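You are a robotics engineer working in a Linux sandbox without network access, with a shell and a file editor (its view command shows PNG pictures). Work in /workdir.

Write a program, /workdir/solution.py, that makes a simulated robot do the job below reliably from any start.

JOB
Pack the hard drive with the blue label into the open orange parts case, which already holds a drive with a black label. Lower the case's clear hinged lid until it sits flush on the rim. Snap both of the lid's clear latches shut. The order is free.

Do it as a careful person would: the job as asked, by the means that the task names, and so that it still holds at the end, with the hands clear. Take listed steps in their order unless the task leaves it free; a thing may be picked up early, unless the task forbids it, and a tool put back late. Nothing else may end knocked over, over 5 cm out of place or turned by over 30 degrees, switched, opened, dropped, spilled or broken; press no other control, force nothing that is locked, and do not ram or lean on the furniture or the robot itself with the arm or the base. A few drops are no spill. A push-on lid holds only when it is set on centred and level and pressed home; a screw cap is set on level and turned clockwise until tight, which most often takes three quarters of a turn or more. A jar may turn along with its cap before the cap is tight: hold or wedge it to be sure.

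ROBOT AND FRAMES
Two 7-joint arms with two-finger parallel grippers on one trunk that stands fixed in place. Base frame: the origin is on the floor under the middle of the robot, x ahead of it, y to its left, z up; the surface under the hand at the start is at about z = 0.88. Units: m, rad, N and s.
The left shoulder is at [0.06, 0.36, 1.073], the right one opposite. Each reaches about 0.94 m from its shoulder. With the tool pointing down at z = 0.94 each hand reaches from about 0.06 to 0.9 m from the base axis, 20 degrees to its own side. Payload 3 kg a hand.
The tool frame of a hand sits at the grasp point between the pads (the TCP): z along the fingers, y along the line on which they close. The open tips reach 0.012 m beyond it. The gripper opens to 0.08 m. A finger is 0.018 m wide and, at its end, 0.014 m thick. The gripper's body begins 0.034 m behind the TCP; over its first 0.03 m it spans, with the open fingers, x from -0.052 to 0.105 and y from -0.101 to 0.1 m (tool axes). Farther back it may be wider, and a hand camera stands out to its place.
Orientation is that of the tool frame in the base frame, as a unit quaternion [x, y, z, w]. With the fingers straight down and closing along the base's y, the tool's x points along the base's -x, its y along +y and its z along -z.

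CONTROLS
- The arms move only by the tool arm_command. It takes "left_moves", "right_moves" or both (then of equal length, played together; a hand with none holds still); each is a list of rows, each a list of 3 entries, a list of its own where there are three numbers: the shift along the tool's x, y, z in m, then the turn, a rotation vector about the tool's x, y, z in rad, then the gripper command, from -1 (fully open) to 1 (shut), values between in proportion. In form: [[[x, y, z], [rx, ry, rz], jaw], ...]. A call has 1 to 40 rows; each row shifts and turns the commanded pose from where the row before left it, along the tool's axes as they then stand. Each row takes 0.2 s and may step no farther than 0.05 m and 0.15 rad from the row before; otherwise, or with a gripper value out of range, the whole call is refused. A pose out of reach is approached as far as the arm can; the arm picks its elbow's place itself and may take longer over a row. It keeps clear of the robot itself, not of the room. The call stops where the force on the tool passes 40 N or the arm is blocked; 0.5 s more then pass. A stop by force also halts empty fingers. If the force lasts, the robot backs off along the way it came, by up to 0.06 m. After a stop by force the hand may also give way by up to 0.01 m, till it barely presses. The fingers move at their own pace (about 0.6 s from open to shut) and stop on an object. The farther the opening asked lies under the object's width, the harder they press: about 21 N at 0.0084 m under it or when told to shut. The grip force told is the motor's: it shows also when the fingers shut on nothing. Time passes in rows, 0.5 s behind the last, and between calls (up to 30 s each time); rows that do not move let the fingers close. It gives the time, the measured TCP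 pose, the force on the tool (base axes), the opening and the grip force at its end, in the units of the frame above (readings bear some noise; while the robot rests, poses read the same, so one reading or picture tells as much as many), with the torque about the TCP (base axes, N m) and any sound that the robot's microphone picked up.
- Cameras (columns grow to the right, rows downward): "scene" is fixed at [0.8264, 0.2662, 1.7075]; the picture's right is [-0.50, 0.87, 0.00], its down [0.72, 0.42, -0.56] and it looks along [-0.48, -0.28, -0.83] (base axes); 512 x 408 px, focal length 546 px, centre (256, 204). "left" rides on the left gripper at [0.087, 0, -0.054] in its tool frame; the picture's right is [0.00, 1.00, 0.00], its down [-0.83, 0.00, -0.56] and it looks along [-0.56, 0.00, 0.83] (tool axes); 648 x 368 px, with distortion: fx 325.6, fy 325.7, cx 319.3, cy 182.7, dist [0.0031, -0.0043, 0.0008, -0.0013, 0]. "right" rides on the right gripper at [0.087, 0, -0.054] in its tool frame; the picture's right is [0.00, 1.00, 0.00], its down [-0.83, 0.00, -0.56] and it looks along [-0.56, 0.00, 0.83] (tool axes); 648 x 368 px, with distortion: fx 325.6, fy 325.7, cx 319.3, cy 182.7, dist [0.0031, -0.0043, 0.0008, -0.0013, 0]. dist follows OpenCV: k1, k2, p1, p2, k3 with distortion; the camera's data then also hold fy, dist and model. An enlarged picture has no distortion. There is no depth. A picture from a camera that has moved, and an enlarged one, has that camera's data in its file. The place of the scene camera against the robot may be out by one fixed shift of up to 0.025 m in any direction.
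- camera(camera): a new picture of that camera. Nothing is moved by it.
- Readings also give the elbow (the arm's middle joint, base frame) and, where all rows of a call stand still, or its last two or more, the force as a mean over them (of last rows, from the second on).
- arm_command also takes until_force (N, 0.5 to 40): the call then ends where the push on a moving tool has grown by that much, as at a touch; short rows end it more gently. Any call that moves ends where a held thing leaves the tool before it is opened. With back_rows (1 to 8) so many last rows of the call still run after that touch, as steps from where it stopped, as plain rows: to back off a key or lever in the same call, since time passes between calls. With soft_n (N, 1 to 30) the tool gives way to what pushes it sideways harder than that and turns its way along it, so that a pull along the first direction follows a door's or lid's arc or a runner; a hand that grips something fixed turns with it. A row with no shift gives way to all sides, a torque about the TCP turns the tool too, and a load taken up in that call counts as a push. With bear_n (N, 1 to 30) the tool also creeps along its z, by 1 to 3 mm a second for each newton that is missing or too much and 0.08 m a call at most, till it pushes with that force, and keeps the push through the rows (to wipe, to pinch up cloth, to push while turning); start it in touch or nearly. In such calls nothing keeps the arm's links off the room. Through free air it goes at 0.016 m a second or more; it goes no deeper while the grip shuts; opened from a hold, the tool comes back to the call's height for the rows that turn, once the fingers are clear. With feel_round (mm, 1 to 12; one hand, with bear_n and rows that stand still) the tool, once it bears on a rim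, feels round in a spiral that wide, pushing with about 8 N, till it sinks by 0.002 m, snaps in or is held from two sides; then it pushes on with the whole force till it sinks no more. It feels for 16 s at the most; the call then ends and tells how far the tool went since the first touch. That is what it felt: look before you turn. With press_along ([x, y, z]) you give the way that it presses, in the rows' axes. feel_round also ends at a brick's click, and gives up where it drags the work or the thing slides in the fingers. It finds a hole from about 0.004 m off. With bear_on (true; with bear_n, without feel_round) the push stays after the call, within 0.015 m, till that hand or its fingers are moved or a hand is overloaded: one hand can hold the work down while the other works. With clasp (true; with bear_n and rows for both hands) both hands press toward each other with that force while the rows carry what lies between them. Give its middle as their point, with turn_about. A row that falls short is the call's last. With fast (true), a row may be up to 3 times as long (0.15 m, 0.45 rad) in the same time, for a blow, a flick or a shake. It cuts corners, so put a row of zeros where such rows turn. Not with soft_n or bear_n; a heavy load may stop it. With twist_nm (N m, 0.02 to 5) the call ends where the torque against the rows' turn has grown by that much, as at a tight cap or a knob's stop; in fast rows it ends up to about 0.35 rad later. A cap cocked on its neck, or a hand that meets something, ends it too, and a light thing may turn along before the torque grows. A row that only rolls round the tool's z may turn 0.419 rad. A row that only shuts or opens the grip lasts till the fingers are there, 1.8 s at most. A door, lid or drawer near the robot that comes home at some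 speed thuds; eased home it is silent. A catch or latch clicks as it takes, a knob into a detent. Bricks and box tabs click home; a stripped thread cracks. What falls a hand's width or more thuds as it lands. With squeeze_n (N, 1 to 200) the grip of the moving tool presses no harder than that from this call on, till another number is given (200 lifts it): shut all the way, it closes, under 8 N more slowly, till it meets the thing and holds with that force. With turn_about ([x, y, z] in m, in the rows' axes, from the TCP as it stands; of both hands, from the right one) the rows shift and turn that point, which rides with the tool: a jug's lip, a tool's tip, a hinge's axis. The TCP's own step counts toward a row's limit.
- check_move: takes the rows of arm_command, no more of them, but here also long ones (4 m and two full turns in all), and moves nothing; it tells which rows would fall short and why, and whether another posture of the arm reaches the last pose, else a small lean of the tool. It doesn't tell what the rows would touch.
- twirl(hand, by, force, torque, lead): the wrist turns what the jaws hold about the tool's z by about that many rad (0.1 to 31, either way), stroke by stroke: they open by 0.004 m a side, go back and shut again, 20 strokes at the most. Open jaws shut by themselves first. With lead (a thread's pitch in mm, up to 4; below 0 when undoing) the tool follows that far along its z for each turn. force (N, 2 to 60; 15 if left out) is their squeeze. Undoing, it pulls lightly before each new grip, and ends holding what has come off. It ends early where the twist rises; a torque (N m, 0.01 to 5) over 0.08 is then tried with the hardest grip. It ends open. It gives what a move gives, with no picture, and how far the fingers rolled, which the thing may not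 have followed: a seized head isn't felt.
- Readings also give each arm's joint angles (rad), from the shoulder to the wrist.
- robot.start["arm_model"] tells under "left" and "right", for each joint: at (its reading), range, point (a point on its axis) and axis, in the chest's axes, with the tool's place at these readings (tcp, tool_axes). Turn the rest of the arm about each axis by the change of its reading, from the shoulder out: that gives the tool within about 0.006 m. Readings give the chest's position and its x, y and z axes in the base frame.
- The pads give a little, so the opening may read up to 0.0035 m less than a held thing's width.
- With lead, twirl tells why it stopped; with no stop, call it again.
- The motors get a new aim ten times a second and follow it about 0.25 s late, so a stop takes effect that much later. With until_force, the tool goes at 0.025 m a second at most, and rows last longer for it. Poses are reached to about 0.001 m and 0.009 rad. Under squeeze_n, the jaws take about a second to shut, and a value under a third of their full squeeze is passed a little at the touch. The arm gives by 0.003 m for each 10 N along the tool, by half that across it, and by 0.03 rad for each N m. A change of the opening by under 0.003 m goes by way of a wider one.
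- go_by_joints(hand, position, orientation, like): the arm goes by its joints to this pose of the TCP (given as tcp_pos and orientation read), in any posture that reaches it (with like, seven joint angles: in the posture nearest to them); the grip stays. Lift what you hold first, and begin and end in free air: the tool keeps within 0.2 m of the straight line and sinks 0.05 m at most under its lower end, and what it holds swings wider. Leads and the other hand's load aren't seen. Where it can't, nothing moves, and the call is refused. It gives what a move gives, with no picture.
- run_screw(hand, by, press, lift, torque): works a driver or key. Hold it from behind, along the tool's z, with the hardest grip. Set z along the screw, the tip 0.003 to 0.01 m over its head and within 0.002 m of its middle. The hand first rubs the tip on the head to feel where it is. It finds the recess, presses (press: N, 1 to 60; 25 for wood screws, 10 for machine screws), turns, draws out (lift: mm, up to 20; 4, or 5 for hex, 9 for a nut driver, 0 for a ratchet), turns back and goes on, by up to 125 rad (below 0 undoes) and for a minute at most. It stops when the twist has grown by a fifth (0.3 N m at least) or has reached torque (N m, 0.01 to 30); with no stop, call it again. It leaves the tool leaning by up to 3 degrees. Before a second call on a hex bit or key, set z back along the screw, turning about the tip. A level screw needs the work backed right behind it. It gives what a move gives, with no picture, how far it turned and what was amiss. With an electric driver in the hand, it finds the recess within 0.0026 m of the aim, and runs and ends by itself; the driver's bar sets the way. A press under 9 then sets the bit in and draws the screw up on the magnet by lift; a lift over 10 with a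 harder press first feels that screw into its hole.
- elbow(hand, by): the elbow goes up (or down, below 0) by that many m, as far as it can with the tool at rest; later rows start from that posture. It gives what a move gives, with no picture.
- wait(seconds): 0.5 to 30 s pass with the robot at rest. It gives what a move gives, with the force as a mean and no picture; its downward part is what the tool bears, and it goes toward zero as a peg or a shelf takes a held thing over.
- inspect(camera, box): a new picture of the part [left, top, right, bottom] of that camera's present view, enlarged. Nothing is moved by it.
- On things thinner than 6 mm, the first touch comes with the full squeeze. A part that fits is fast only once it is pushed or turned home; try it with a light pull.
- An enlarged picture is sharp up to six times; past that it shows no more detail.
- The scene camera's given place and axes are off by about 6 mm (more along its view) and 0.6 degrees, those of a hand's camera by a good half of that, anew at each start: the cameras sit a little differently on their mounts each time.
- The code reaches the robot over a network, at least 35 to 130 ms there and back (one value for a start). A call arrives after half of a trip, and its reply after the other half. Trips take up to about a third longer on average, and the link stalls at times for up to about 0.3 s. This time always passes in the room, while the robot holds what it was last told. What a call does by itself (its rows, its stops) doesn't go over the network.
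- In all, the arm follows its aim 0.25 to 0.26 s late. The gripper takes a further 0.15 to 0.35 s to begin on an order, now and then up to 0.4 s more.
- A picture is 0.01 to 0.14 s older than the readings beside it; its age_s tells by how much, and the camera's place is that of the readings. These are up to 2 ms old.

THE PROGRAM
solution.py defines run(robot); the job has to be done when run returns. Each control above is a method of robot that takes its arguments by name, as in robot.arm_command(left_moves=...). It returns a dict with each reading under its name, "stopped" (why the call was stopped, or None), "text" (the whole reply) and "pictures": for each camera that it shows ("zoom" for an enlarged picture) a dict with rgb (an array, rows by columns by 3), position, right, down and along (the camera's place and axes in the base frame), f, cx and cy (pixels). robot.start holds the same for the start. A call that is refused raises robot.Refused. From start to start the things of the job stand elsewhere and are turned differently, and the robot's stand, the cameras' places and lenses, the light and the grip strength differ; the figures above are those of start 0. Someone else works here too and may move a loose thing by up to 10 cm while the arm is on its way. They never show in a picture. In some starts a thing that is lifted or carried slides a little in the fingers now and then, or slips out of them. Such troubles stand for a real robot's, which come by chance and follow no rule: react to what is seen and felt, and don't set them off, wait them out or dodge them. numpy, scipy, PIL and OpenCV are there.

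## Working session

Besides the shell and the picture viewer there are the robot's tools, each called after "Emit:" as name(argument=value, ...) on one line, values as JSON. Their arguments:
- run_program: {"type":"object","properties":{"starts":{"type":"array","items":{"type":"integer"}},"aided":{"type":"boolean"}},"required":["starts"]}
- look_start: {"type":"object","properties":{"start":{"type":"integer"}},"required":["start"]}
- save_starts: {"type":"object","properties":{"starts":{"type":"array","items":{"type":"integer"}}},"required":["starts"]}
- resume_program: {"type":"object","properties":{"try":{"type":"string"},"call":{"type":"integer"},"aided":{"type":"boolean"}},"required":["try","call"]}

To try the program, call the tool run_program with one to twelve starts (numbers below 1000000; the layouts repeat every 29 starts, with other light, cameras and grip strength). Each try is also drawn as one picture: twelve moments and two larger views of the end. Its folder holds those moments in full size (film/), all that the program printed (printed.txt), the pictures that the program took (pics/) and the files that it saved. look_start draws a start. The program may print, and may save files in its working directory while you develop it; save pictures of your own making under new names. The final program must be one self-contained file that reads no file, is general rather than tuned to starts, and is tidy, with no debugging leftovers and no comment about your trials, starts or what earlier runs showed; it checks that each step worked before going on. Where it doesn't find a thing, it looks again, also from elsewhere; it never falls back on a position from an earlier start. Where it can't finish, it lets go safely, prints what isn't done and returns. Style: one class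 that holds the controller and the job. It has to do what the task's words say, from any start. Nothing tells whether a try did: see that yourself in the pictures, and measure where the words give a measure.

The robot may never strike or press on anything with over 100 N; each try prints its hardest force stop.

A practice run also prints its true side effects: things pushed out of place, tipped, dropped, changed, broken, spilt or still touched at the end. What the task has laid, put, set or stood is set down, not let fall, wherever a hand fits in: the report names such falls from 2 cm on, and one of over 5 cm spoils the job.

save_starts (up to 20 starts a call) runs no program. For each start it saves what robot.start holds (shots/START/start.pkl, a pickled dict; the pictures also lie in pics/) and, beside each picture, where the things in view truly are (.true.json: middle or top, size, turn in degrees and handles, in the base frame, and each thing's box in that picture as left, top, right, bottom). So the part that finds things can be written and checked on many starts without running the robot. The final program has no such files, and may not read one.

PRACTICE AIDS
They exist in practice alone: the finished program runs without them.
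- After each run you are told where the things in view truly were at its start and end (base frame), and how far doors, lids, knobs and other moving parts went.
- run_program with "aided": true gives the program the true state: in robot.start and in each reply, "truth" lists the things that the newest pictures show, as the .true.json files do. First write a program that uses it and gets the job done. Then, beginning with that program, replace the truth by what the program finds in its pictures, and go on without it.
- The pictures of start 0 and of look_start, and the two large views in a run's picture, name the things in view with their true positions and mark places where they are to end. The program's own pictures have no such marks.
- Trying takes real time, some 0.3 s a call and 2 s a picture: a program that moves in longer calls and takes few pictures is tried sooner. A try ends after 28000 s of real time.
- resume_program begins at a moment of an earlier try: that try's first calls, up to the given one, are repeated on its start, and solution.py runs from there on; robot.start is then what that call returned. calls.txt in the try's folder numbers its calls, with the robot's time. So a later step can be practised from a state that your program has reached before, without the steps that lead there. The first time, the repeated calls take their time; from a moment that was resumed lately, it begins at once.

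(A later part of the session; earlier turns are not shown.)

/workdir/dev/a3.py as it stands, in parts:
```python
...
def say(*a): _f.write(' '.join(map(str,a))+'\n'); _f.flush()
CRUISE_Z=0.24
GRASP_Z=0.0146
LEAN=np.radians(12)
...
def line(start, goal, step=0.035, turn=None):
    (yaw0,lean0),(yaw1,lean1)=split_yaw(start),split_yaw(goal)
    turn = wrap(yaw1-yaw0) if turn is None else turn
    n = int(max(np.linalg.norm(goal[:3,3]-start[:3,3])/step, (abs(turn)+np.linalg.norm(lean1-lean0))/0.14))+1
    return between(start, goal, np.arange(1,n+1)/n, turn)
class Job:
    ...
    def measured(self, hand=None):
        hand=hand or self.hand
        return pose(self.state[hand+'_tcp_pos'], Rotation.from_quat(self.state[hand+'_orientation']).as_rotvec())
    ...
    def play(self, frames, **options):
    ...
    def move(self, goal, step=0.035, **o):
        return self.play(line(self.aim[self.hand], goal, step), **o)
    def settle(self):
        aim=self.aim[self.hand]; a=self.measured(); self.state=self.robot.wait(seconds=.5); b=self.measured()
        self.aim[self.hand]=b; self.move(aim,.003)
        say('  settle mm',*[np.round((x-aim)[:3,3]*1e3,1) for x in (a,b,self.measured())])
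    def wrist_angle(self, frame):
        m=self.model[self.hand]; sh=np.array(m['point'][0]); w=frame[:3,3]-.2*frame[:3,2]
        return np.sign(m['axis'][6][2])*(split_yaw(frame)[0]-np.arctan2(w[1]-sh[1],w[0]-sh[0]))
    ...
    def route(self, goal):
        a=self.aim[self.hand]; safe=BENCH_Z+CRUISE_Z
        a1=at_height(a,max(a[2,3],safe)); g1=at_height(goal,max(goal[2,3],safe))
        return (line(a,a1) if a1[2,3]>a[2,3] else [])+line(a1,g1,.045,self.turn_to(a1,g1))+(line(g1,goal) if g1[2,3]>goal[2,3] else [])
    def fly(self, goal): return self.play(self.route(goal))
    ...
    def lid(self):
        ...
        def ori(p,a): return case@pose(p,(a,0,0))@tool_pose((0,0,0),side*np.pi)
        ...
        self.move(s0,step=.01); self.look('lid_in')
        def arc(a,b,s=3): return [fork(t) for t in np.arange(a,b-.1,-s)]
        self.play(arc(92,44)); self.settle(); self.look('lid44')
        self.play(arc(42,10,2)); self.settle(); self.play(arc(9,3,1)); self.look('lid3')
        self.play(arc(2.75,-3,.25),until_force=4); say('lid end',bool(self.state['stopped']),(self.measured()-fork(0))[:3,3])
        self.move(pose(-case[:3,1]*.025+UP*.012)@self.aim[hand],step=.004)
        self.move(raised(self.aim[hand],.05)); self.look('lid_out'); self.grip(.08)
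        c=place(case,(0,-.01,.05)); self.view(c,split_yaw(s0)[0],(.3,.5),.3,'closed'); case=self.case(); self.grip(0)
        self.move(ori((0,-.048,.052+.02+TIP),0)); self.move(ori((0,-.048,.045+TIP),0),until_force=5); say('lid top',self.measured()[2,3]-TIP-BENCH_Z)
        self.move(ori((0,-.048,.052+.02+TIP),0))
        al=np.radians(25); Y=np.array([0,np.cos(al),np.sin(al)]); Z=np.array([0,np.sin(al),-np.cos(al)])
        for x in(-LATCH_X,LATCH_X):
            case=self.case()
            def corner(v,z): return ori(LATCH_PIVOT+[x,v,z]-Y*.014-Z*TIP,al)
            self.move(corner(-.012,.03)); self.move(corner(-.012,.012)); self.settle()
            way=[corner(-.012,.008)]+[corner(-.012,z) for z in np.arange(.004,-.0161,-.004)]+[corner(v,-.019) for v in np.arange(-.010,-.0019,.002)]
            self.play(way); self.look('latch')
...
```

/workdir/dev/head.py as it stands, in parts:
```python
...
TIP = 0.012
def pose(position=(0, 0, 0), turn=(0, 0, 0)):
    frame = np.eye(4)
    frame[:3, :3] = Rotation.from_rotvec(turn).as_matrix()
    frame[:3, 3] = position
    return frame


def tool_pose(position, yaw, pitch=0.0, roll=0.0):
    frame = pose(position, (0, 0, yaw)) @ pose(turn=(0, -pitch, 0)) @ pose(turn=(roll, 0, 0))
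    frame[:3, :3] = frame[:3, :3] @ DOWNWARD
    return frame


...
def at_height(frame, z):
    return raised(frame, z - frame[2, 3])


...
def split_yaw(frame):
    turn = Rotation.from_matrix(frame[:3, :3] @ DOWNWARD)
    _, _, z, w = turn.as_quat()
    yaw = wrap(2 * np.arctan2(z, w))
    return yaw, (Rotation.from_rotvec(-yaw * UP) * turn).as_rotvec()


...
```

```bash
cd /workdir; python3 - <<'E'
s=open('dev/a3.py').read()
a=s.index("        aim=self.aim[self.hand]; a=self.measured(); self.state=self.robot.wait"); b=s.index("    def wrist_angle")
s=s[:a]+"""        aim=self.aim[self.hand]; es=[]
        for k in range(4):
            e=(aim-self.measured())[:3,3]; es.append(np.round(-e*1e3,1))
            if np.linalg.norm(e)<.001 or k==3: break
            self.aim[self.hand]=pose(-.6*e)@aim; self.play([aim])
        say('  settle mm',*es)
"""+s[b:]
s=s.replace("""        a1=at_height(a,max(a[2,3],safe)); g1=at_height(goal,max(goal[2,3],safe))
""","""        a1,g1=[f if f[2,3]>safe-.003 else tool_pose((*f[:2,3],safe),split_yaw(f)[0]) for f in (a,goal)]
""")
s=s.replace("(line(a,a1) if a1[2,3]>a[2,3] else [])","(line(a,a1) if a1 is not a else [])").replace("(line(g1,goal) if g1[2,3]>goal[2,3] else [])","(line(g1,goal) if g1 is not goal else [])")
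s=s.replace("GRASP_Z=0.0146","GRASP_Z=0.015")
s=s.replace("self.move(ori((0,-.048,.052+.02+TIP),0)); self.move(ori((0,-.048,.045+TIP),0),until_force=5)","self.fly(ori((0,-.048,.052+.02+TIP),0)); self.move(ori((0,-.048,.045+TIP),0),until_force=5)")
open('dev/a3.py','w').write(s)
E
cat dev/head.py dev/a3.py > solution.py; cat > dev/logs.sh <<'E'
#!/bin/bash
# usage: logs.sh RUN pattern
for d in $(ls -d /workdir/runs/$1_* | sort -t t -k4 -n); do echo "== $(basename $d)"; grep -E "$2" $d/log.txt | cut -c1-${3:-150}; done
E
chmod +x dev/logs.sh
```

```text
(no output)
```

Emit:
run_program(starts=[5,6,7,8,9,11,15,16,22,25], aided=true)

```text
start 5: the program ran to its end; ended at 137 s after 115 calls; force stops 0; side effects: none; picture: runs/019_start5/film.png
truly, at the start (base frame, m): hard drive middle [0.455, -0.247, 0.885], turned 61.0 degrees; orange parts case top [0.494, 0.162, 0.883], turned 66.0 degrees; parts case lid middle [0.438, 0.187, 0.988], turned to 92.0 degrees (shut 0.0, open 92.0); left case latch middle [0.412, 0.133, 1.064], turned to 80.0 degrees (shut 0.0, open 80.0); right case latch middle [0.462, 0.244, 1.064], turned to 80.0 degrees (shut 0.0, open 80.0); precision screwdriver middle [0.53, 0.571, 0.891], turned -93.0 degrees; precision screwdriver middle [0.531, 0.597, 0.891], turned -93.0 degrees; screwdriver tray middle [0.532, 0.609, 0.9], turned -93.0 degrees; precision screwdriver middle [0.533, 0.623, 0.891], turned -93.0 degrees; plastic offcut middle [0.627, 0.651, 0.922], turned -145.0 degrees; board fragment middle [0.667, 0.607, 0.896], turned 131.0 degrees
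truly, at the end (base frame, m): parts case lid middle [0.492, 0.163, 0.932], turned to -0.0 degrees (shut 0.0, open 92.0); left case latch middle [0.525, 0.083, 0.917], turned to -0.0 degrees (shut 0.0, open 80.0); right case latch middle [0.573, 0.195, 0.917], turned to 0.1 degrees (shut 0.0, open 80.0); parts case middle [0.494, 0.162, 0.903], turned 66.0 degrees; board fragment middle [0.7, 0.3, 0.884], turned -90.0 degrees; lithium cell middle [0.685, -0.13, 0.889], turned -90.0 degrees; lithium cell middle [0.719, -0.13, 0.889], turned -90.0 degrees; lithium cell middle [0.753, -0.13, 0.889], turned -90.0 degrees
truly, parts that move: parts case lid turns from 0 (shut) to 92 (open) degrees: 92 at the start, -0 to 92 on the way, -0 at the end; left case latch turns from 0 (shut) to 80 (open) degrees: 80 at the start, -0 to 80 on the way, -0 at the end; right case latch turns from 0 (shut) to 80 (open) degrees: 80 at the start, 0.1 to 80 on the way, 0.1 at the end; laptop lid turns from 0 (shut) to 120 (open) degrees: -0 at the start, -0 to -0 on the way, -0 at the end; erase button slides from 0 (shut) to 3 (open) mm: -0 at the start, -0 to -0 on the way, -0 at the end; disk eraser switch turns from -22 (shut) to 22 (open) degrees: -22 at the start, -22 to -22 on the way, -22 at the end; preheater dial turns from 0 (shut) to 120 (open) degrees: 0 at the start, 0 to 0 on the way, 0 at the end; test button slides from 0 (shut) to 3 (open) mm: -0 at the start, -0 to -0 on the way, -0 at the end

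start 6: the program ran to its end; ended at 140 s after 122 calls; force stops 0; side effects: none; picture: runs/019_start6/film.png
truly, at the start (base frame, m): hard drive middle [0.43, -0.231, 0.885], turned 167.0 degrees; parts case lid middle [0.484, -0.022, 0.988], turned to 92.0 degrees (shut 0.0, open 92.0); left case latch middle [0.544, -0.017, 1.064], turned to 80.0 degrees (shut 0.0, open 80.0); right case latch middle [0.423, -0.031, 1.064], turned to 80.0 degrees (shut 0.0, open 80.0); disk eraser switch middle [0.757, 0.206, 0.974], turned to -22.0 degrees (shut -22.0, open 22.0); preheater dial middle [0.744, -0.326, 0.91], turned to 0.0 degrees (shut 0.0, open 120.0); router board middle [0.66, -0.31, 0.887], turned -90.0 degrees; board fragment middle [0.65, 0.25, 0.884], turned -90.0 degrees; choke coil middle [0.65, -0.385, 0.883], turned 86.0 degrees; lithium cell middle [0.635, -0.18, 0.889], turned -90.0 degrees; flex offcut middle [0.633, -0.454, 0.887], turned 153.0 degrees; monitor socket middle [0.72, 0.285, 0.886], turned -23.0 degrees; lithium cell middle [0.669, -0.18, 0.889], turned -90.0 degrees; erase button middle [0.761, 0.076, 0.977], slid to -0.0 (shut 0.0, open 0.003); lithium cell middle [0.703, -0.18, 0.889], turned -90.0 degrees; board preheater middle [0.84, -0.27, 0.916], turned -90.0 degrees
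truly, at the end (base frame, m): parts case lid middle [0.477, 0.037, 0.932], turned to -0.0 degrees (shut 0.0, open 92.0); left case latch middle [0.529, 0.106, 0.917], turned to 0.1 degrees (shut 0.0, open 80.0); right case latch middle [0.408, 0.091, 0.917], turned to 0.1 degrees (shut 0.0, open 80.0); parts case middle [0.477, 0.039, 0.903], turned -173.0 degrees; hard drive middle [0.513, 0.042, 0.889], turned -173.0 degrees; flex offcut middle [0.639, 0.03, 0.888], turned 44.0 degrees; screwdriver tray middle [0.482, 0.559, 0.9], turned -93.0 degrees; erase button middle [0.761, 0.076, 0.977], slid to -0.0 (shut 0.0, open 0.003); board fragment middle [0.65, 0.25, 0.884], turned -90.0 degrees; disk eraser switch middle [0.757, 0.206, 0.974], turned to -22.0 degrees (shut -22.0, open 22.0); steel bracket middle [0.695, 0.039, 0.884], turned 111.0 degrees; precision screwdriver middle [0.481, 0.547, 0.891], turned -93.0 degrees; precision screwdriver middle [0.48, 0.521, 0.891], turned -93.0 degrees; precision screwdriver middle [0.483, 0.573, 0.891], turned -93.0 degrees; laptop lid middle [0.381, 0.843, 0.912], turned to -0.0 degrees (shut 0.0, open 120.0); laptop middle [0.384, 0.843, 0.894], turned -86.0 degrees
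truly, parts that move: parts case lid turns from 0 (shut) to 92 (open) degrees: 92 at the start, -0 to 92 on the way, -0 at the end; left case latch turns from 0 (shut) to 80 (open) degrees: 80 at the start, 0.1 to 80 on the way, 0.1 at the end; right case latch turns from 0 (shut) to 80 (open) degrees: 80 at the start, 0.1 to 80 on the way, 0.1 at the end; disk eraser switch turns from -22 (shut) to 22 (open) degrees: -22 at the start, -22 to -22 on the way, -22 at the end; preheater dial turns from 0 (shut) to 120 (open) degrees: 0 at the start, 0 to 0 on the way, 0 at the end; erase button slides from 0 (shut) to 3 (open) mm: -0 at the start, -0 to -0 on the way, -0 at the end; laptop lid turns from 0 (shut) to 120 (open) degrees: -0 at the start, -0 to -0 on the way, -0 at the end; test button slides from 0 (shut) to 3 (open) mm: -0 at the start, -0 to -0 on the way, -0 at the end

start 7: the program ran to its end; ended at 144 s after 118 calls; force stops 0; side effects: none; picture: runs/019_start7/film.png
truly, at the start (base frame, m): hard drive middle [0.366, -0.214, 0.885], turned 177.0 degrees; orange parts case top [0.396, 0.169, 0.883], turned 130.0 degrees; parts case lid middle [0.349, 0.13, 0.988], turned to 92.0 degrees (shut 0.0, open 92.0); left case latch middle [0.386, 0.083, 1.064], turned to 80.0 degrees (shut 0.0, open 80.0); right case latch middle [0.308, 0.176, 1.064], turned to 80.0 degrees (shut 0.0, open 80.0); disk eraser switch middle [0.707, 0.206, 0.974], turned to -22.0 degrees (shut -22.0, open 22.0); erase button middle [0.711, 0.076, 0.977], slid to -0.0 (shut 0.0, open 0.003); display module middle [0.697, 0.531, 0.92], turned -114.0 degrees; board fragment middle [0.567, 0.557, 0.896], turned 131.0 degrees; plastic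 offcut middle [0.527, 0.601, 0.922], turned -145.0 degrees; precision screwdriver middle [0.43, 0.521, 0.891], turned -93.0 degrees; choke coil middle [0.636, 0.517, 0.883], turned 98.0 degrees; board fragment middle [0.669, 0.56, 0.905], turned 175.0 degrees; plastic gear middle [0.617, 0.555, 0.892], turned -91.0 degrees; studded fin block middle [0.692, 0.513, 0.898], turned -90.0 degrees; choke coil middle [0.599, 0.552, 0.886], turned -180.0 degrees
truly, at the end (base frame, m): parts case lid middle [0.395, 0.168, 0.932], turned to -0.0 degrees (shut 0.0, open 92.0); left case latch middle [0.481, 0.162, 0.917], turned to 0.0 degrees (shut 0.0, open 80.0); right case latch middle [0.403, 0.255, 0.917], turned to -0.0 degrees (shut 0.0, open 80.0); parts case middle [0.397, 0.17, 0.903], turned 130.0 degrees; board fragment middle [0.6, 0.25, 0.884], turned -90.0 degrees; disk eraser switch middle [0.707, 0.206, 0.974], turned to -22.0 degrees (shut -22.0, open 22.0); erase button middle [0.711, 0.076, 0.977], slid to -0.0 (shut 0.0, open 0.003); monitor socket middle [0.67, 0.285, 0.886], turned -23.0 degrees; flex offcut middle [0.589, 0.03, 0.888], turned 44.0 degrees; steel bracket middle [0.645, 0.039, 0.884], turned 111.0 degrees; disk eraser drawer middle [0.761, 0.14, 0.909], slid to 0.0 (shut 0.0, open 0.125); usb socket middle [0.585, -0.54, 0.884], turned -140.0 degrees; flex offcut middle [0.583, -0.454, 0.887], turned 153.0 degrees; disk eraser middle [0.83, 0.14, 0.945], turned -90.0 degrees
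truly, parts that move: parts case lid turns from 0 (shut) to 92 (open) degrees: 92 at the start, -0 to 92 on the way, -0 at the end; left case latch turns from 0 (shut) to 80 (open) degrees: 80 at the start, 0 to 80 on the way, 0 at the end; right case latch turns from 0 (shut) to 80 (open) degrees: 80 at the start, -0 to 80 on the way, -0 at the end; disk eraser switch turns from -22 (shut) to 22 (open) degrees: -22 at the start, -22 to -22 on the way, -22 at the end; erase button slides from 0 (shut) to 3 (open) mm: -0 at the start, -0 to -0 on the way, -0 at the end; laptop lid turns from 0 (shut) to 120 (open) degrees: -0 at the start, -0 to -0 on the way, -0 at the end; preheater dial turns from 0 (shut) to 120 (open) degrees: 0 at the start, 0 to 0 on the way, 0 at the end; test button slides from 0 (shut) to 3 (open) mm: -0 at the start, -0 to -0 on the way, -0 at the end

start 8: the program ran to its end; ended at 41 s after 55 calls; force stops 0; side effects: none; picture: runs/019_start8/film.png
truly, at the start (base frame, m): hard drive middle [0.679, -0.058, 0.885], turned -28.0 degrees; orange parts case top [0.527, 0.142, 0.883], turned 136.0 degrees; parts case lid middle [0.484, 0.097, 0.988], turned to 92.0 degrees (shut 0.0, open 92.0); left case latch middle [0.527, 0.055, 1.064], turned to 80.0 degrees (shut 0.0, open 80.0); right case latch middle [0.439, 0.139, 1.064], turned to 80.0 degrees (shut 0.0, open 80.0); lithium cell middle [0.685, -0.18, 0.889], turned -90.0 degrees; lithium cell middle [0.719, -0.18, 0.889], turned -90.0 degrees; lithium cell middle [0.753, -0.18, 0.889], turned -90.0 degrees; test button middle [0.801, -0.116, 0.909], slid to -0.0 (shut 0.0, open 0.003); router board middle [0.71, -0.31, 0.887], turned -90.0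 degrees; erase button middle [0.811, 0.076, 0.977], slid to -0.0 (shut 0.0, open 0.003); preheater dial middle [0.794, -0.326, 0.91], turned to 0.0 degrees (shut 0.0, open 120.0); cell tester spring contact middle [0.88, -0.037, 0.944], slid to -0.0 (shut 0.0, open 0.011); flex offcut middle [0.689, 0.03, 0.888], turned 44.0 degrees; choke coil middle [0.7, -0.385, 0.883], turned 86.0 degrees; cell tester middle [0.87, -0.07, 0.912], turned -90.0 degrees
truly, at the end (base frame, m): hard drive middle [0.662, 0.151, 0.909], turned 40.0 degrees; orange parts case top [0.527, 0.142, 0.883], turned 136.0 degrees; parts case lid middle [0.484, 0.097, 0.988], turned to 92.0 degrees (shut 0.0, open 92.0); left case latch middle [0.527, 0.055, 1.064], turned to 80.0 degrees (shut 0.0, open 80.0); right case latch middle [0.439, 0.139, 1.064], turned to 80.0 degrees (shut 0.0, open 80.0); hard drive middle [0.553, 0.117, 0.889], turned 136.0 degrees; parts case middle [0.529, 0.144, 0.903], turned 136.0 degrees; flex offcut middle [0.689, 0.03, 0.888], turned 44.0 degrees; disk eraser switch middle [0.807, 0.206, 0.974], turned to -22.0 degrees (shut -22.0, open 22.0); board fragment middle [0.7, 0.25, 0.884], turned -90.0 degrees; steel bracket middle [0.745, 0.039, 0.884], turned 111.0 degrees; monitor socket middle [0.77, 0.285, 0.886], turned -23.0 degrees; disk eraser drawer middle [0.861, 0.14, 0.909], slid to 0.0 (shut 0.0, open 0.125); disk eraser middle [0.93, 0.14, 0.945], turned -90.0 degrees; antenna lead middle [0.443, 0.664, 0.87]; test button middle [0.801, -0.116, 0.909], slid to -0.0 (shut 0.0, open 0.003)
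truly, parts that move: parts case lid turns from 0 (shut) to 92 (open) degrees: 92 at the start, 92 to 92 on the way, 92 at the end; left case latch turns from 0 (shut) to 80 (open) degrees: 80 at the start, 80 to 80 on the way, 80 at the end; right case latch turns from 0 (shut) to 80 (open) degrees: 80 at the start, 80 to 80 on the way, 80 at the end; test button slides from 0 (shut) to 3 (open) mm: -0 at the start, -0 to -0 on the way, -0 at the end; erase button slides from 0 (shut) to 3 (open) mm: -0 at the start, -0 to -0 on the way, -0 at the end; preheater dial turns from 0 (shut) to 120 (open) degrees: 0 at the start, 0 to 0 on the way, 0 at the end; cell tester spring contact slides from 0 (shut) to 11 (open) mm: -0 at the start, -0 to -0 on the way, -0 at the end; laptop lid turns from 0 (shut) to 120 (open) degrees: -0 at the start, -0 to -0 on the way, -0 at the end

start 9: the program ran to its end; ended at 114 s after 98 calls; force stops 0; side effects: none; picture: runs/019_start9/film.png
truly, at the start (base frame, m): hard drive middle [0.503, -0.386, 0.885], turned 177.0 degrees; orange parts case top [0.465, -0.102, 0.883], turned -169.0 degrees; parts case lid middle [0.477, -0.163, 0.988], turned to 92.0 degrees (shut 0.0, open 92.0); left case latch middle [0.536, -0.152, 1.064], turned to 80.0 degrees (shut 0.0, open 80.0); right case latch middle [0.416, -0.176, 1.064], turned to 80.0 degrees (shut 0.0, open 80.0); parts case middle [0.465, -0.1, 0.903], turned -169.0 degrees; hard drive middle [0.5, -0.095, 0.889], turned -169.0 degrees; erase button middle [0.761, 0.076, 0.977], slid to -0.0 (shut 0.0, open 0.003); flex offcut middle [0.639, 0.03, 0.888], turned 44.0 degrees; flex offcut middle [0.633, -0.454, 0.887], turned 153.0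 degrees; usb socket middle [0.635, -0.54, 0.884], turned -140.0 degrees; choke coil middle [0.65, -0.385, 0.883], turned 86.0 degrees
truly, at the end (base frame, m): hard drive middle [0.487, -0.1, 0.898], turned 102.0 degrees; orange parts case top [0.467, -0.104, 0.883], turned -168.0 degrees; parts case lid middle [0.467, -0.104, 0.932], turned to -0.0 degrees (shut 0.0, open 92.0); left case latch middle [0.512, -0.031, 0.917], turned to 0.1 degrees (shut 0.0, open 80.0); right case latch middle [0.393, -0.056, 0.917], turned to 0.1 degrees (shut 0.0, open 80.0); parts case middle [0.466, -0.102, 0.903], turned -168.0 degrees; hard drive middle [0.502, -0.097, 0.889], turned -168.0 degrees; flex offcut middle [0.639, 0.03, 0.888], turned 44.0 degrees; screwdriver tray middle [0.482, 0.559, 0.9], turned -93.0 degrees; lithium cell middle [0.635, -0.18, 0.889], turned -90.0 degrees; steel bracket middle [0.695, 0.039, 0.884], turned 111.0 degrees; lithium cell middle [0.669, -0.18, 0.889], turned -90.0 degrees; erase button middle [0.761, 0.076, 0.977], slid to -0.0 (shut 0.0, open 0.003); lithium cell middle [0.703, -0.18, 0.889], turned -90.0 degrees; test button middle [0.751, -0.116, 0.909], slid to -0.0 (shut 0.0, open 0.003); disk eraser switch middle [0.757, 0.206, 0.974], turned to -22.0 degrees (shut -22.0, open 22.0)
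truly, parts that move: parts case lid turns from 0 (shut) to 92 (open) degrees: 92 at the start, -0 to 92 on the way, -0 at the end; left case latch turns from 0 (shut) to 80 (open) degrees: 80 at the start, 0.1 to 80 on the way, 0.1 at the end; right case latch turns from 0 (shut) to 80 (open) degrees: 80 at the start, 0.1 to 80 on the way, 0.1 at the end; erase button slides from 0 (shut) to 3 (open) mm: -0 at the start, -0 to -0 on the way, -0 at the end; test button slides from 0 (shut) to 3 (open) mm: -0 at the start, -0 to -0 on the way, -0 at the end; preheater dial turns from 0 (shut) to 120 (open) degrees: 0 at the start, 0 to 0 on the way, 0 at the end; scrap scale tare button slides from 0 (shut) to 2 (open) mm: -0 at the start, -0 to -0 on the way, -0 at the end; disk eraser switch turns from -22 (shut) to 22 (open) degrees: -22 at the start, -22 to -22 on the way, -22 at the end

start 11: the program ran to its end; ended at 115 s after 105 calls; force stops 0; side effects: none; picture: runs/019_start11/film.png
truly, at the start (base frame, m): hard drive middle [0.556, -0.213, 0.885], turned 3.0 degrees; orange parts case top [0.541, 0.109, 0.883], turned 2.0 degrees; parts case lid middle [0.539, 0.17, 0.988], turned to 92.0 degrees (shut 0.0, open 92.0); left case latch middle [0.479, 0.17, 1.064], turned to 80.0 degrees (shut 0.0, open 80.0); right case latch middle [0.601, 0.173, 1.064], turned to 80.0 degrees (shut 0.0, open 80.0); lithium cell middle [0.635, -0.23, 0.889], turned -90.0 degrees; precision screwdriver middle [0.48, 0.471, 0.891], turned -93.0 degrees; lithium cell middle [0.669, -0.23, 0.889], turned -90.0 degrees; erase button middle [0.761, 0.026, 0.977], slid to -0.0 (shut 0.0, open 0.003); precision screwdriver middle [0.481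, 0.497, 0.891], turned -93.0 degrees; screwdriver tray middle [0.482, 0.509, 0.9], turned -93.0 degrees; test button middle [0.751, -0.166, 0.909], slid to -0.0 (shut 0.0, open 0.003); lithium cell middle [0.703, -0.23, 0.889], turned -90.0 degrees; hard drive middle [0.505, 0.108, 0.889], turned 2.0 degrees; flex offcut middle [0.639, -0.02, 0.888], turned 44.0 degrees; parts case middle [0.541, 0.106, 0.903], turned 2.0 degrees
truly, at the end (base frame, m): hard drive middle [0.52, 0.111, 0.898], turned 92.0 degrees; parts case lid middle [0.542, 0.112, 0.932], turned to -0.0 degrees (shut 0.0, open 92.0); left case latch middle [0.483, 0.048, 0.917], turned to -0.0 degrees (shut 0.0, open 80.0); right case latch middle [0.605, 0.051, 0.917], turned to -0.0 degrees (shut 0.0, open 80.0); parts case middle [0.542, 0.109, 0.903], turned 1.0 degrees; hard drive middle [0.506, 0.111, 0.889], turned 1.0 degrees; erase button middle [0.761, 0.026, 0.977], slid to -0.0 (shut 0.0, open 0.003); flex offcut middle [0.639, -0.02, 0.888], turned 44.0 degrees; antenna lead middle [0.393, 0.614, 0.87]; disk eraser switch middle [0.757, 0.156, 0.974], turned to -22.0 degrees (shut -22.0, open 22.0); steel bracket middle [0.695, -0.011, 0.884], turned 111.0 degrees; antenna lead middle [0.413, 0.608, 0.868]; board fragment middle [0.65, 0.2, 0.884], turned -90.0 degrees; screwdriver tray middle [0.482, 0.509, 0.9], turned -93.0 degrees; laptop lid middle [0.382, 0.793, 0.912], turned to -0.0 degrees (shut 0.0, open 120.0); laptop middle [0.384, 0.793, 0.894], turned -86.0 degrees
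truly, parts that move: parts case lid turns from 0 (shut) to 92 (open) degrees: 92 at the start, -0 to 92 on the way, -0 at the end; left case latch turns from 0 (shut) to 80 (open) degrees: 80 at the start, -0 to 80 on the way, -0 at the end; right case latch turns from 0 (shut) to 80 (open) degrees: 80 at the start, -0 to 80 on the way, -0 at the end; erase button slides from 0 (shut) to 3 (open) mm: -0 at the start, -0 to -0 on the way, -0 at the end; test button slides from 0 (shut) to 3 (open) mm: -0 at the start, -0 to -0 on the way, -0 at the end; laptop lid turns from 0 (shut) to 120 (open) degrees: -0 at the start, -0 to -0 on the way, -0 at the end; disk eraser switch turns from -22 (shut) to 22 (open) degrees: -22 at the start, -22 to -22 on the way, -22 at the end; cell tester spring contact slides from 0 (shut) to 11 (open) mm: -0 at the start, -0 to -0 on the way, -0 at the end

start 15: the program ran to its end; ended at 106 s after 97 calls; force stops 0; side effects: none; picture: runs/019_start15/film.png
truly, at the start (base frame, m): hard drive middle [0.456, -0.17, 0.885], turned -113.0 degrees; orange parts case top [0.564, 0.26, 0.883], turned -94.0 degrees; parts case lid middle [0.626, 0.256, 0.988], turned to 92.0 degrees (shut 0.0, open 92.0); left case latch middle [0.631, 0.316, 1.064], turned to 80.0 degrees (shut 0.0, open 80.0); right case latch middle [0.623, 0.194, 1.064], turned to 80.0 degrees (shut 0.0, open 80.0); parts case middle [0.562, 0.26, 0.903], turned -94.0 degrees; hard drive middle [0.566, 0.296, 0.889], turned -94.0 degrees; precision screwdriver middle [0.48, 0.521, 0.891], turned -93.0 degrees
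truly, at the end (base frame, m): parts case lid middle [0.568, 0.26, 0.932], turned to -0.0 degrees (shut 0.0, open 92.0); left case latch middle [0.508, 0.322, 0.917], turned to 0.1 degrees (shut 0.0, open 80.0); right case latch middle [0.503, 0.2, 0.917], turned to -0.0 degrees (shut 0.0, open 80.0); parts case middle [0.566, 0.26, 0.903], turned -92.0 degrees; board fragment middle [0.65, 0.25, 0.884], turned -90.0 degrees; flex offcut middle [0.639, 0.03, 0.888], turned 44.0 degrees; monitor socket middle [0.72, 0.285, 0.886], turned -23.0 degrees; disk eraser switch middle [0.757, 0.206, 0.974], turned to -22.0 degrees (shut -22.0, open 22.0); steel bracket middle [0.695, 0.039, 0.884], turned 111.0 degrees; precision screwdriver middle [0.48, 0.521, 0.891], turned -93.0 degrees; precision screwdriver middle [0.481, 0.547, 0.891], turned -93.0 degrees; disk eraser drawer middle [0.811, 0.14, 0.909], slid to 0.0 (shut 0.0, open 0.125); screwdriver tray middle [0.482, 0.559, 0.9], turned -93.0 degrees; precision screwdriver middle [0.483, 0.573, 0.891], turned -93.0 degrees; board fragment middle [0.618, 0.557, 0.896], turned 131.0 degrees; choke coil middle [0.686, 0.517, 0.883], turned 98.0 degrees
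truly, parts that move: parts case lid turns from 0 (shut) to 92 (open) degrees: 92 at the start, -0 to 92 on the way, -0 at the end; left case latch turns from 0 (shut) to 80 (open) degrees: 80 at the start, 0.1 to 80 on the way, 0.1 at the end; right case latch turns from 0 (shut) to 80 (open) degrees: 80 at the start, -0 to 80 on the way, -0 at the end; laptop lid turns from 0 (shut) to 120 (open) degrees: -0 at the start, -0 to -0 on the way, -0 at the end; disk eraser switch turns from -22 (shut) to 22 (open) degrees: -22 at the start, -22 to -22 on the way, -22 at the end; erase button slides from 0 (shut) to 3 (open) mm: -0 at the start, -0 to -0 on the way, -0 at the end; disk eraser drawer slides from 0 (shut) to 125 (open) mm: 0 at the start, 0 to 0 on the way, 0 at the end; test button slides from 0 (shut) to 3 (open) mm: -0 at the start, -0 to -0 on the way, -0 at the end

start 16: the program ran to its end; ended at 117 s after 112 calls; force stops 0; side effects: none; picture: runs/019_start16/film.png
truly, at the start (base frame, m): hard drive middle [0.364, -0.36, 0.885], turned 88.0 degrees; orange parts case top [0.418, -0.123, 0.883], turned 13.0 degrees; parts case lid middle [0.404, -0.063, 0.988], turned to 92.0 degrees (shut 0.0, open 92.0); left case latch middle [0.345, -0.076, 1.064], turned to 80.0 degrees (shut 0.0, open 80.0); right case latch middle [0.464, -0.048, 1.064], turned to 80.0 degrees (shut 0.0, open 80.0); erase button middle [0.711, 0.026, 0.977], slid to -0.0 (shut 0.0, open 0.003); disk eraser switch middle [0.707, 0.156, 0.974], turned to -22.0 degrees (shut -22.0, open 22.0); disk eraser drawer middle [0.761, 0.09, 0.909], slid to 0.0 (shut 0.0, open 0.125); disk eraser middle [0.83, 0.09, 0.945], turned -90.0 degrees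; steel bracket middle [0.645, -0.011, 0.884], turned 111.0 degrees; flex offcut middle [0.589, -0.02, 0.888], turned 44.0 degrees; board fragment middle [0.6, 0.2, 0.884], turned -90.0 degrees; cell tester spring contact middle [0.78, -0.087, 0.944], slid to -0.0 (shut 0.0, open 0.011); monitor socket middle [0.67, 0.235, 0.886], turned -23.0 degrees; cell tester middle [0.77, -0.12, 0.912], turned -90.0 degrees; test button middle [0.701, -0.166, 0.909], slid to -0.0 (shut 0.0, open 0.003)
truly, at the end (base frame, m): parts case lid middle [0.418, -0.121, 0.932], turned to -0.0 degrees (shut 0.0, open 92.0); left case latch middle [0.374, -0.195, 0.917], turned to -0.0 degrees (shut 0.0, open 80.0); right case latch middle [0.493, -0.167, 0.917], turned to -0.0 degrees (shut 0.0, open 80.0); parts case middle [0.419, -0.123, 0.903], turned 14.0 degrees; lithium cell middle [0.585, -0.23, 0.889], turned -90.0 degrees; screwdriver tray middle [0.432, 0.509, 0.9], turned -93.0 degrees; lithium cell middle [0.619, -0.23, 0.889], turned -90.0 degrees; precision screwdriver middle [0.433, 0.523, 0.891], turned -93.0 degrees; laptop lid middle [0.331, 0.793, 0.912], turned to -0.0 degrees (shut 0.0, open 120.0); lithium cell middle [0.653, -0.23, 0.889], turned -90.0 degrees; laptop middle [0.334, 0.793, 0.894], turned -86.0 degrees; flex offcut middle [0.589, -0.02, 0.888], turned 44.0 degrees; plastic offcut middle [0.527, 0.551, 0.922], turned -145.0 degrees; router board middle [0.61, -0.36, 0.887], turned -90.0 degrees; test button middle [0.701, -0.166, 0.909], slid to -0.0 (shut 0.0, open 0.003); steel bracket middle [0.645, -0.011, 0.884], turned 111.0 degrees
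truly, parts that move: parts case lid turns from 0 (shut) to 92 (open) degrees: 92 at the start, -0 to 92 on the way, -0 at the end; left case latch turns from 0 (shut) to 80 (open) degrees: 80 at the start, -0 to 80 on the way, -0 at the end; right case latch turns from 0 (shut) to 80 (open) degrees: 80 at the start, -0 to 80 on the way, -0 at the end; erase button slides from 0 (shut) to 3 (open) mm: -0 at the start, -0 to -0 on the way, -0 at the end; disk eraser switch turns from -22 (shut) to 22 (open) degrees: -22 at the start, -22 to -22 on the way, -22 at the end; disk eraser drawer slides from 0 (shut) to 125 (open) mm: 0 at the start, 0 to 0 on the way, 0 at the end; cell tester spring contact slides from 0 (shut) to 11 (open) mm: -0 at the start, -0 to -0 on the way, -0 at the end; test button slides from 0 (shut) to 3 (open) mm: -0 at the start, -0 to -0 on the way, -0 at the end

start 22: the program ran to its end; ended at 152 s after 136 calls; force stops 0; side effects: none; picture: runs/019_start22/film.png
truly, at the start (base frame, m): hard drive middle [0.499, -0.07, 0.885], turned -80.0 degrees; orange parts case top [0.501, 0.085, 0.883], turned 5.0 degrees; parts case lid middle [0.495, 0.146, 0.988], turned to 92.0 degrees (shut 0.0, open 92.0); left case latch middle [0.435, 0.142, 1.064], turned to 80.0 degrees (shut 0.0, open 80.0); right case latch middle [0.557, 0.153, 1.064], turned to 80.0 degrees (shut 0.0, open 80.0); erase button middle [0.711, 0.026, 0.977], slid to -0.0 (shut 0.0, open 0.003); test button middle [0.701, -0.166, 0.909], slid to -0.0 (shut 0.0, open 0.003); plastic offcut middle [0.527, 0.551, 0.922], turned -145.0 degrees; cell tester spring contact middle [0.78, -0.087, 0.944], slid to -0.0 (shut 0.0, open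 0.011); board fragment middle [0.567, 0.507, 0.896], turned 131.0 degrees; display module middle [0.697, 0.481, 0.92], turned -114.0 degrees; lithium cell middle [0.585, -0.23, 0.889], turned -90.0 degrees; lithium cell middle [0.619, -0.23, 0.889], turned -90.0 degrees; precision screwdriver middle [0.43, 0.471, 0.891], turned -93.0 degrees; plastic gear middle [0.617, 0.505, 0.892], turned -91.0 degrees; lithium cell middle [0.653, -0.23, 0.889], turned -90.0 degrees
truly, at the end (base frame, m): hard drive middle [0.479, 0.084, 0.898], turned 95.0 degrees; parts case lid middle [0.501, 0.086, 0.932], turned to -0.0 degrees (shut 0.0, open 92.0); left case latch middle [0.447, 0.019, 0.917], turned to 0.0 degrees (shut 0.0, open 80.0); right case latch middle [0.568, 0.03, 0.917], turned to -0.0 degrees (shut 0.0, open 80.0); parts case middle [0.501, 0.084, 0.903], turned 5.0 degrees; erase button middle [0.711, 0.026, 0.977], slid to -0.0 (shut 0.0, open 0.003); flex offcut middle [0.589, -0.02, 0.888], turned 44.0 degrees; steel bracket middle [0.645, -0.011, 0.884], turned 111.0 degrees; disk eraser switch middle [0.707, 0.156, 0.974], turned to -22.0 degrees (shut -22.0, open 22.0); screwdriver tray middle [0.432, 0.509, 0.9], turned -93.0 degrees; precision screwdriver middle [0.433, 0.523, 0.891], turned -93.0 degrees; precision screwdriver middle [0.431, 0.497, 0.891], turned -93.0 degrees; laptop lid middle [0.332, 0.793, 0.912], turned to -0.0 degrees (shut 0.0, open 120.0); board fragment middle [0.6, 0.2, 0.884], turned -90.0 degrees; laptop middle [0.334, 0.793, 0.894], turned -86.0 degrees; plastic offcut middle [0.527, 0.551, 0.922], turned -145.0 degrees
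truly, parts that move: parts case lid turns from 0 (shut) to 92 (open) degrees: 92 at the start, -0 to 92 on the way, -0 at the end; left case latch turns from 0 (shut) to 80 (open) degrees: 80 at the start, 0 to 80 on the way, 0 at the end; right case latch turns from 0 (shut) to 80 (open) degrees: 80 at the start, -0 to 80 on the way, -0 at the end; erase button slides from 0 (shut) to 3 (open) mm: -0 at the start, -0 to -0 on the way, -0 at the end; test button slides from 0 (shut) to 3 (open) mm: -0 at the start, -0 to -0 on the way, -0 at the end; cell tester spring contact slides from 0 (shut) to 11 (open) mm: -0 at the start, -0 to -0 on the way, -0 at the end; laptop lid turns from 0 (shut) to 120 (open) degrees: -0 at the start, -0 to -0 on the way, -0 at the end; disk eraser switch turns from -22 (shut) to 22 (open) degrees: -22 at the start, -22 to -22 on the way, -22 at the end

start 25: the program ran to its end; ended at 147 s after 122 calls; force stops 0; side effects: none; picture: runs/019_start25/film.png
truly, at the start (base frame, m): hard drive middle [0.474, -0.116, 0.885], turned 176.0 degrees; orange parts case top [0.396, 0.218, 0.883], turned -92.0 degrees; parts case lid middle [0.458, 0.216, 0.988], turned to 92.0 degrees (shut 0.0, open 92.0); left case latch middle [0.46, 0.276, 1.064], turned to 80.0 degrees (shut 0.0, open 80.0); right case latch middle [0.457, 0.154, 1.064], turned to 80.0 degrees (shut 0.0, open 80.0); lithium cell middle [0.635, -0.13, 0.889], turned -90.0 degrees; flex offcut middle [0.639, 0.08, 0.888], turned 44.0 degrees; erase button middle [0.761, 0.126, 0.977], slid to -0.0 (shut 0.0, open 0.003); lithium cell middle [0.669, -0.13, 0.889], turned -90.0 degrees; test button middle [0.751, -0.066, 0.909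], slid to -0.0 (shut 0.0, open 0.003); parts case middle [0.394, 0.218, 0.903], turned -92.0 degrees; lithium cell middle [0.703, -0.13, 0.889], turned -90.0 degrees; steel bracket middle [0.695, 0.089, 0.884], turned 111.0 degrees
truly, at the end (base frame, m): hard drive middle [0.399, 0.24, 0.898], turned 179.0 degrees; orange parts case top [0.399, 0.218, 0.883], turned -91.0 degrees; parts case lid middle [0.399, 0.218, 0.932], turned to -0.0 degrees (shut 0.0, open 92.0); left case latch middle [0.338, 0.28, 0.917], turned to 0.0 degrees (shut 0.0, open 80.0); right case latch middle [0.336, 0.158, 0.917], turned to -0.0 degrees (shut 0.0, open 80.0); parts case middle [0.397, 0.218, 0.903], turned -91.0 degrees; hard drive middle [0.4, 0.254, 0.889], turned -91.0 degrees; screwdriver tray middle [0.482, 0.609, 0.9], turned -93.0 degrees; precision screwdriver middle [0.481, 0.597, 0.891], turned -93.0 degrees; precision screwdriver middle [0.483, 0.623, 0.891], turned -93.0 degrees; plastic offcut middle [0.577, 0.651, 0.922], turned -145.0 degrees; board fragment middle [0.65, 0.3, 0.884], turned -90.0 degrees; flex offcut middle [0.639, 0.08, 0.888], turned 44.0 degrees; board fragment middle [0.618, 0.607, 0.896], turned 131.0 degrees
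truly, parts that move: parts case lid turns from 0 (shut) to 92 (open) degrees: 92 at the start, -0 to 92 on the way, -0 at the end; left case latch turns from 0 (shut) to 80 (open) degrees: 80 at the start, 0 to 80 on the way, 0 at the end; right case latch turns from 0 (shut) to 80 (open) degrees: 80 at the start, -0 to 80 on the way, -0 at the end; erase button slides from 0 (shut) to 3 (open) mm: -0 at the start, -0 to -0 on the way, -0 at the end; test button slides from 0 (shut) to 3 (open) mm: -0 at the start, -0 to -0 on the way, -0 at the end; laptop lid turns from 0 (shut) to 120 (open) degrees: -0 at the start, -0 to -0 on the way, -0 at the end; disk eraser switch turns from -22 (shut) to 22 (open) degrees: -22 at the start, -22 to -22 on the way, -22 at the end; preheater dial turns from 0 (shut) to 120 (open) degrees: 0 at the start, 0 to 0 on the way, 0 at the end
```

```bash
cd /workdir; dev/logs.sh 019 "MOVED|LOST|thud|  X|early|NO |  off|^down|T again|T drive|T cal|T lid_above|T survey" 130; tail -n +2 runs/019_start8/log.txt | cut -c1-140; cat runs/019_*/log.txt | grep "in hand over2" | cut -c1-90
```

```text
== 019_start11
down -0.0004003271458247193 [0.2, -0.8, -0.3]
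  heard thud
== 019_start15
down -0.00010012979493734253 [-0.4, 0.4, -0.2]
  X 86.2 ['left hand out of reach, approached as far as the arm can: row 2 (row 2: joint 6 at its end (1 is at the shoulder); shor
  X 88.0 ['left hand out of reach, approached as far as the arm can: row 1 (row 1: joint 5, 6 at its end (1 is at the shoulder); s
== 019_start16
  T drive_low hard drive ([0.364, -0.36, 0.885], 88.0, 0) -> ([0.359, -0.311, 0.885], 88.0, 0)
MOVED 27.5 [-0.005  0.049  0.   ]
  T again hard drive ([0.359, -0.311, 0.885], 88.0, 0) -> ([0.355, -0.271, 0.885], 87.0, 0)
early touch 0.8939
down -0.00010079638976911998 [1.0, 0.3, 0.1]
== 019_start22
  X 42.2 ['stopped in row 6 (left hand): the held thing left the tool; the commanded pose is now the measured one']
LOST
down -0.0004964477692762648 [-1.0, 0.0, 0.7]
== 019_start25
down -0.00040112995200503043 [-0.7, -0.3, 1.7]
== 019_start5
down -0.0005004414175686644 [0.8, 1.1, 0.2]
== 019_start6
  X 39.2 ['stopped in row 3 (right hand): the held thing left the tool; the commanded pose is now the measured one']
LOST
down -0.0005972001201449695 [0.5, 0.3, 0.2]
  heard thud
== 019_start7
down 0.004898484452022456 [0.0, 1.4, 0.8]
== 019_start8
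  X 34.1 ['right hand out of reach, approached as far as the arm can: row 1 (row 1: joint 4 at its end (1 is at the shoulder); sho
LOST
  X 36.3 ['right hand out of reach, approached as far as the arm can: row 2 (row 2: joint 4 at its end (1 is at the shoulder); sho
  X 39.1 ['right hand out of reach, approached as far as the arm can: row 3 (row 3: the arm is stretched; short by 0.029 m and 0.0
NO REACH
== 019_start9
down 0.0002960063094805676 [0.5, -0.9, 0.6]
   8 right hand would fall sho (row 6: the arm is stretched; short by 0.006 m and 0.017 rad; no clear
   28 right hand would fall sho (row 21: the arm is stretched; short by 0.012 m and 0.122 rad; another
right opts [-1.5335  0.      4.4331  0.0208  0.105   0.    ] [-12.8108   3.1416   1.2915   0.1002   0.06     1.    ]
  settle mm [ 2.4 -1.   1.3] [ 0.3  0.2 -0.1]
  T gripped hard drive ([0.679, -0.058, 0.885], -28.0, 0) -> ([0.678, -0.058, 0.885], -27.0, 0)
in hand gripped 28.9 [ 0.8  0.3 10.8] tilt 0 z 0.0 open 0.0696 25.2
in hand carry 31.1 [ 0.4  0.1 11.1] tilt 0 z 0.06 open 0.0696 25.0
in hand carry 33.3 [ 1.6  0.2 11.1] tilt 0 z 0.058 open 0.0696 25.4
  X 34.1 ['right hand out of reach, approached as far as the arm can: row 1 (row 1: joint 4 at its end (1 is at the shoulder); short by 0.01
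in hand carry 34.1 [ 1.5 -0.3 11.2] tilt 0 z 0.059 open 0.0696 24.7
LOST
  X 36.3 ['right hand out of reach, approached as far as the arm can: row 2 (row 2: joint 4 at its end (1 is at the shoulder); short by 0.01
  T lost hard drive ([0.622, 0.13, 0.944], 19.0, 0) -> ([0.662, 0.151, 0.909], 40.0, 29)
   31 right hand would fall sho (row 7: the arm is stretched; short by 0.005 m and 0.209 rad; another 
   26 right hand would fall sho (row 6: the arm is stretched; short by 0.016 m and 0.122 rad; another 
right opts [0.3846 0.     3.2463 0.     0.06   0.    ] [-1.8606  3.1416  0.1047  0.0193  0.06    0.    ]
  X 39.1 ['right hand out of reach, approached as far as the arm can: row 3 (row 3: the arm is stretched; short by 0.029 m and 0.0 rad)']
   12 left hand would fall shor (row 9: the arm would meet the other arm; short by 0.004 m and 0.0 rad
   11 left hand would fall shor (row 10: the arm would meet the other arm; short by 0.034 m and 0.035 
   10 left hand would fall shor (row 10: the arm would meet the other arm; short by 0.009 m and 0.017 
   12 left hand would fall shor (row 9: the arm would meet the other arm; short by 0.024 m and 0.035 r
   12 left hand would fall shor (row 9: the arm would meet the other arm; short by 0.005 m and 0.017 r
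   15 left hand would fall shor (row 13: the arm would meet the other arm; short by 0.012 m and 0.052 
   16 left hand would fall shor (row 13: the arm would meet the other arm; short by 0.022 m and 0.087 
   25 left hand would fall shor (row 19: the arm would meet the other arm; short by 0.019 m and 0.122 
   27 left hand would fall shor (row 24: the arm would meet the other arm; short by 0.015 m and 0.105 
   25 left hand would fall shor (row 6: the arm would meet the other arm; short by 0.023 m and 0.035 r
   37 left hand would fall shor (row 14: the arm would meet the other arm; short by 0.01 m and 0.035 r
left opts [ 0.3637  0.     -3.0369  0.      0.06    0.    ] [-1.8606  3.1416  0.1047  0.0193  0.06    0.    ]
NO REACH
in hand over2 37.4 [ 1.9 -0.   9.8] tilt 0 z 0.059 open 0.0699 25.1
in hand over2 45.9 [ 4.  -0.7 14.9] tilt 1 z 0.058 open 0.069 29.9
in hand over2 46.1 [3.2 0.5 8.5] tilt 0 z 0.058 open 0.0693 37.9
in hand over2 83.0 [3.2 0.2 9.9] tilt 0 z 0.059 open 0.0692 42.6
in hand over2 51.4 [ 2.8 -0.1 10.8] tilt 0 z 0.059 open 0.0695 23.9
in hand over2 41.6 [ 1.9 -0.   9.7] tilt 0 z 0.059 open 0.0692 43.9
in hand over2 62.6 [ 3.6  0.  17.2] tilt 2 z 0.058 open 0.0688 37.5
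in hand over2 44.2 [ 0.4 -0.1  9.8] tilt 0 z 0.059 open 0.0697 36.2
in hand over2 46.2 [ 2.8 -0.   9.4] tilt 0 z 0.059 open 0.0697 23.6
```

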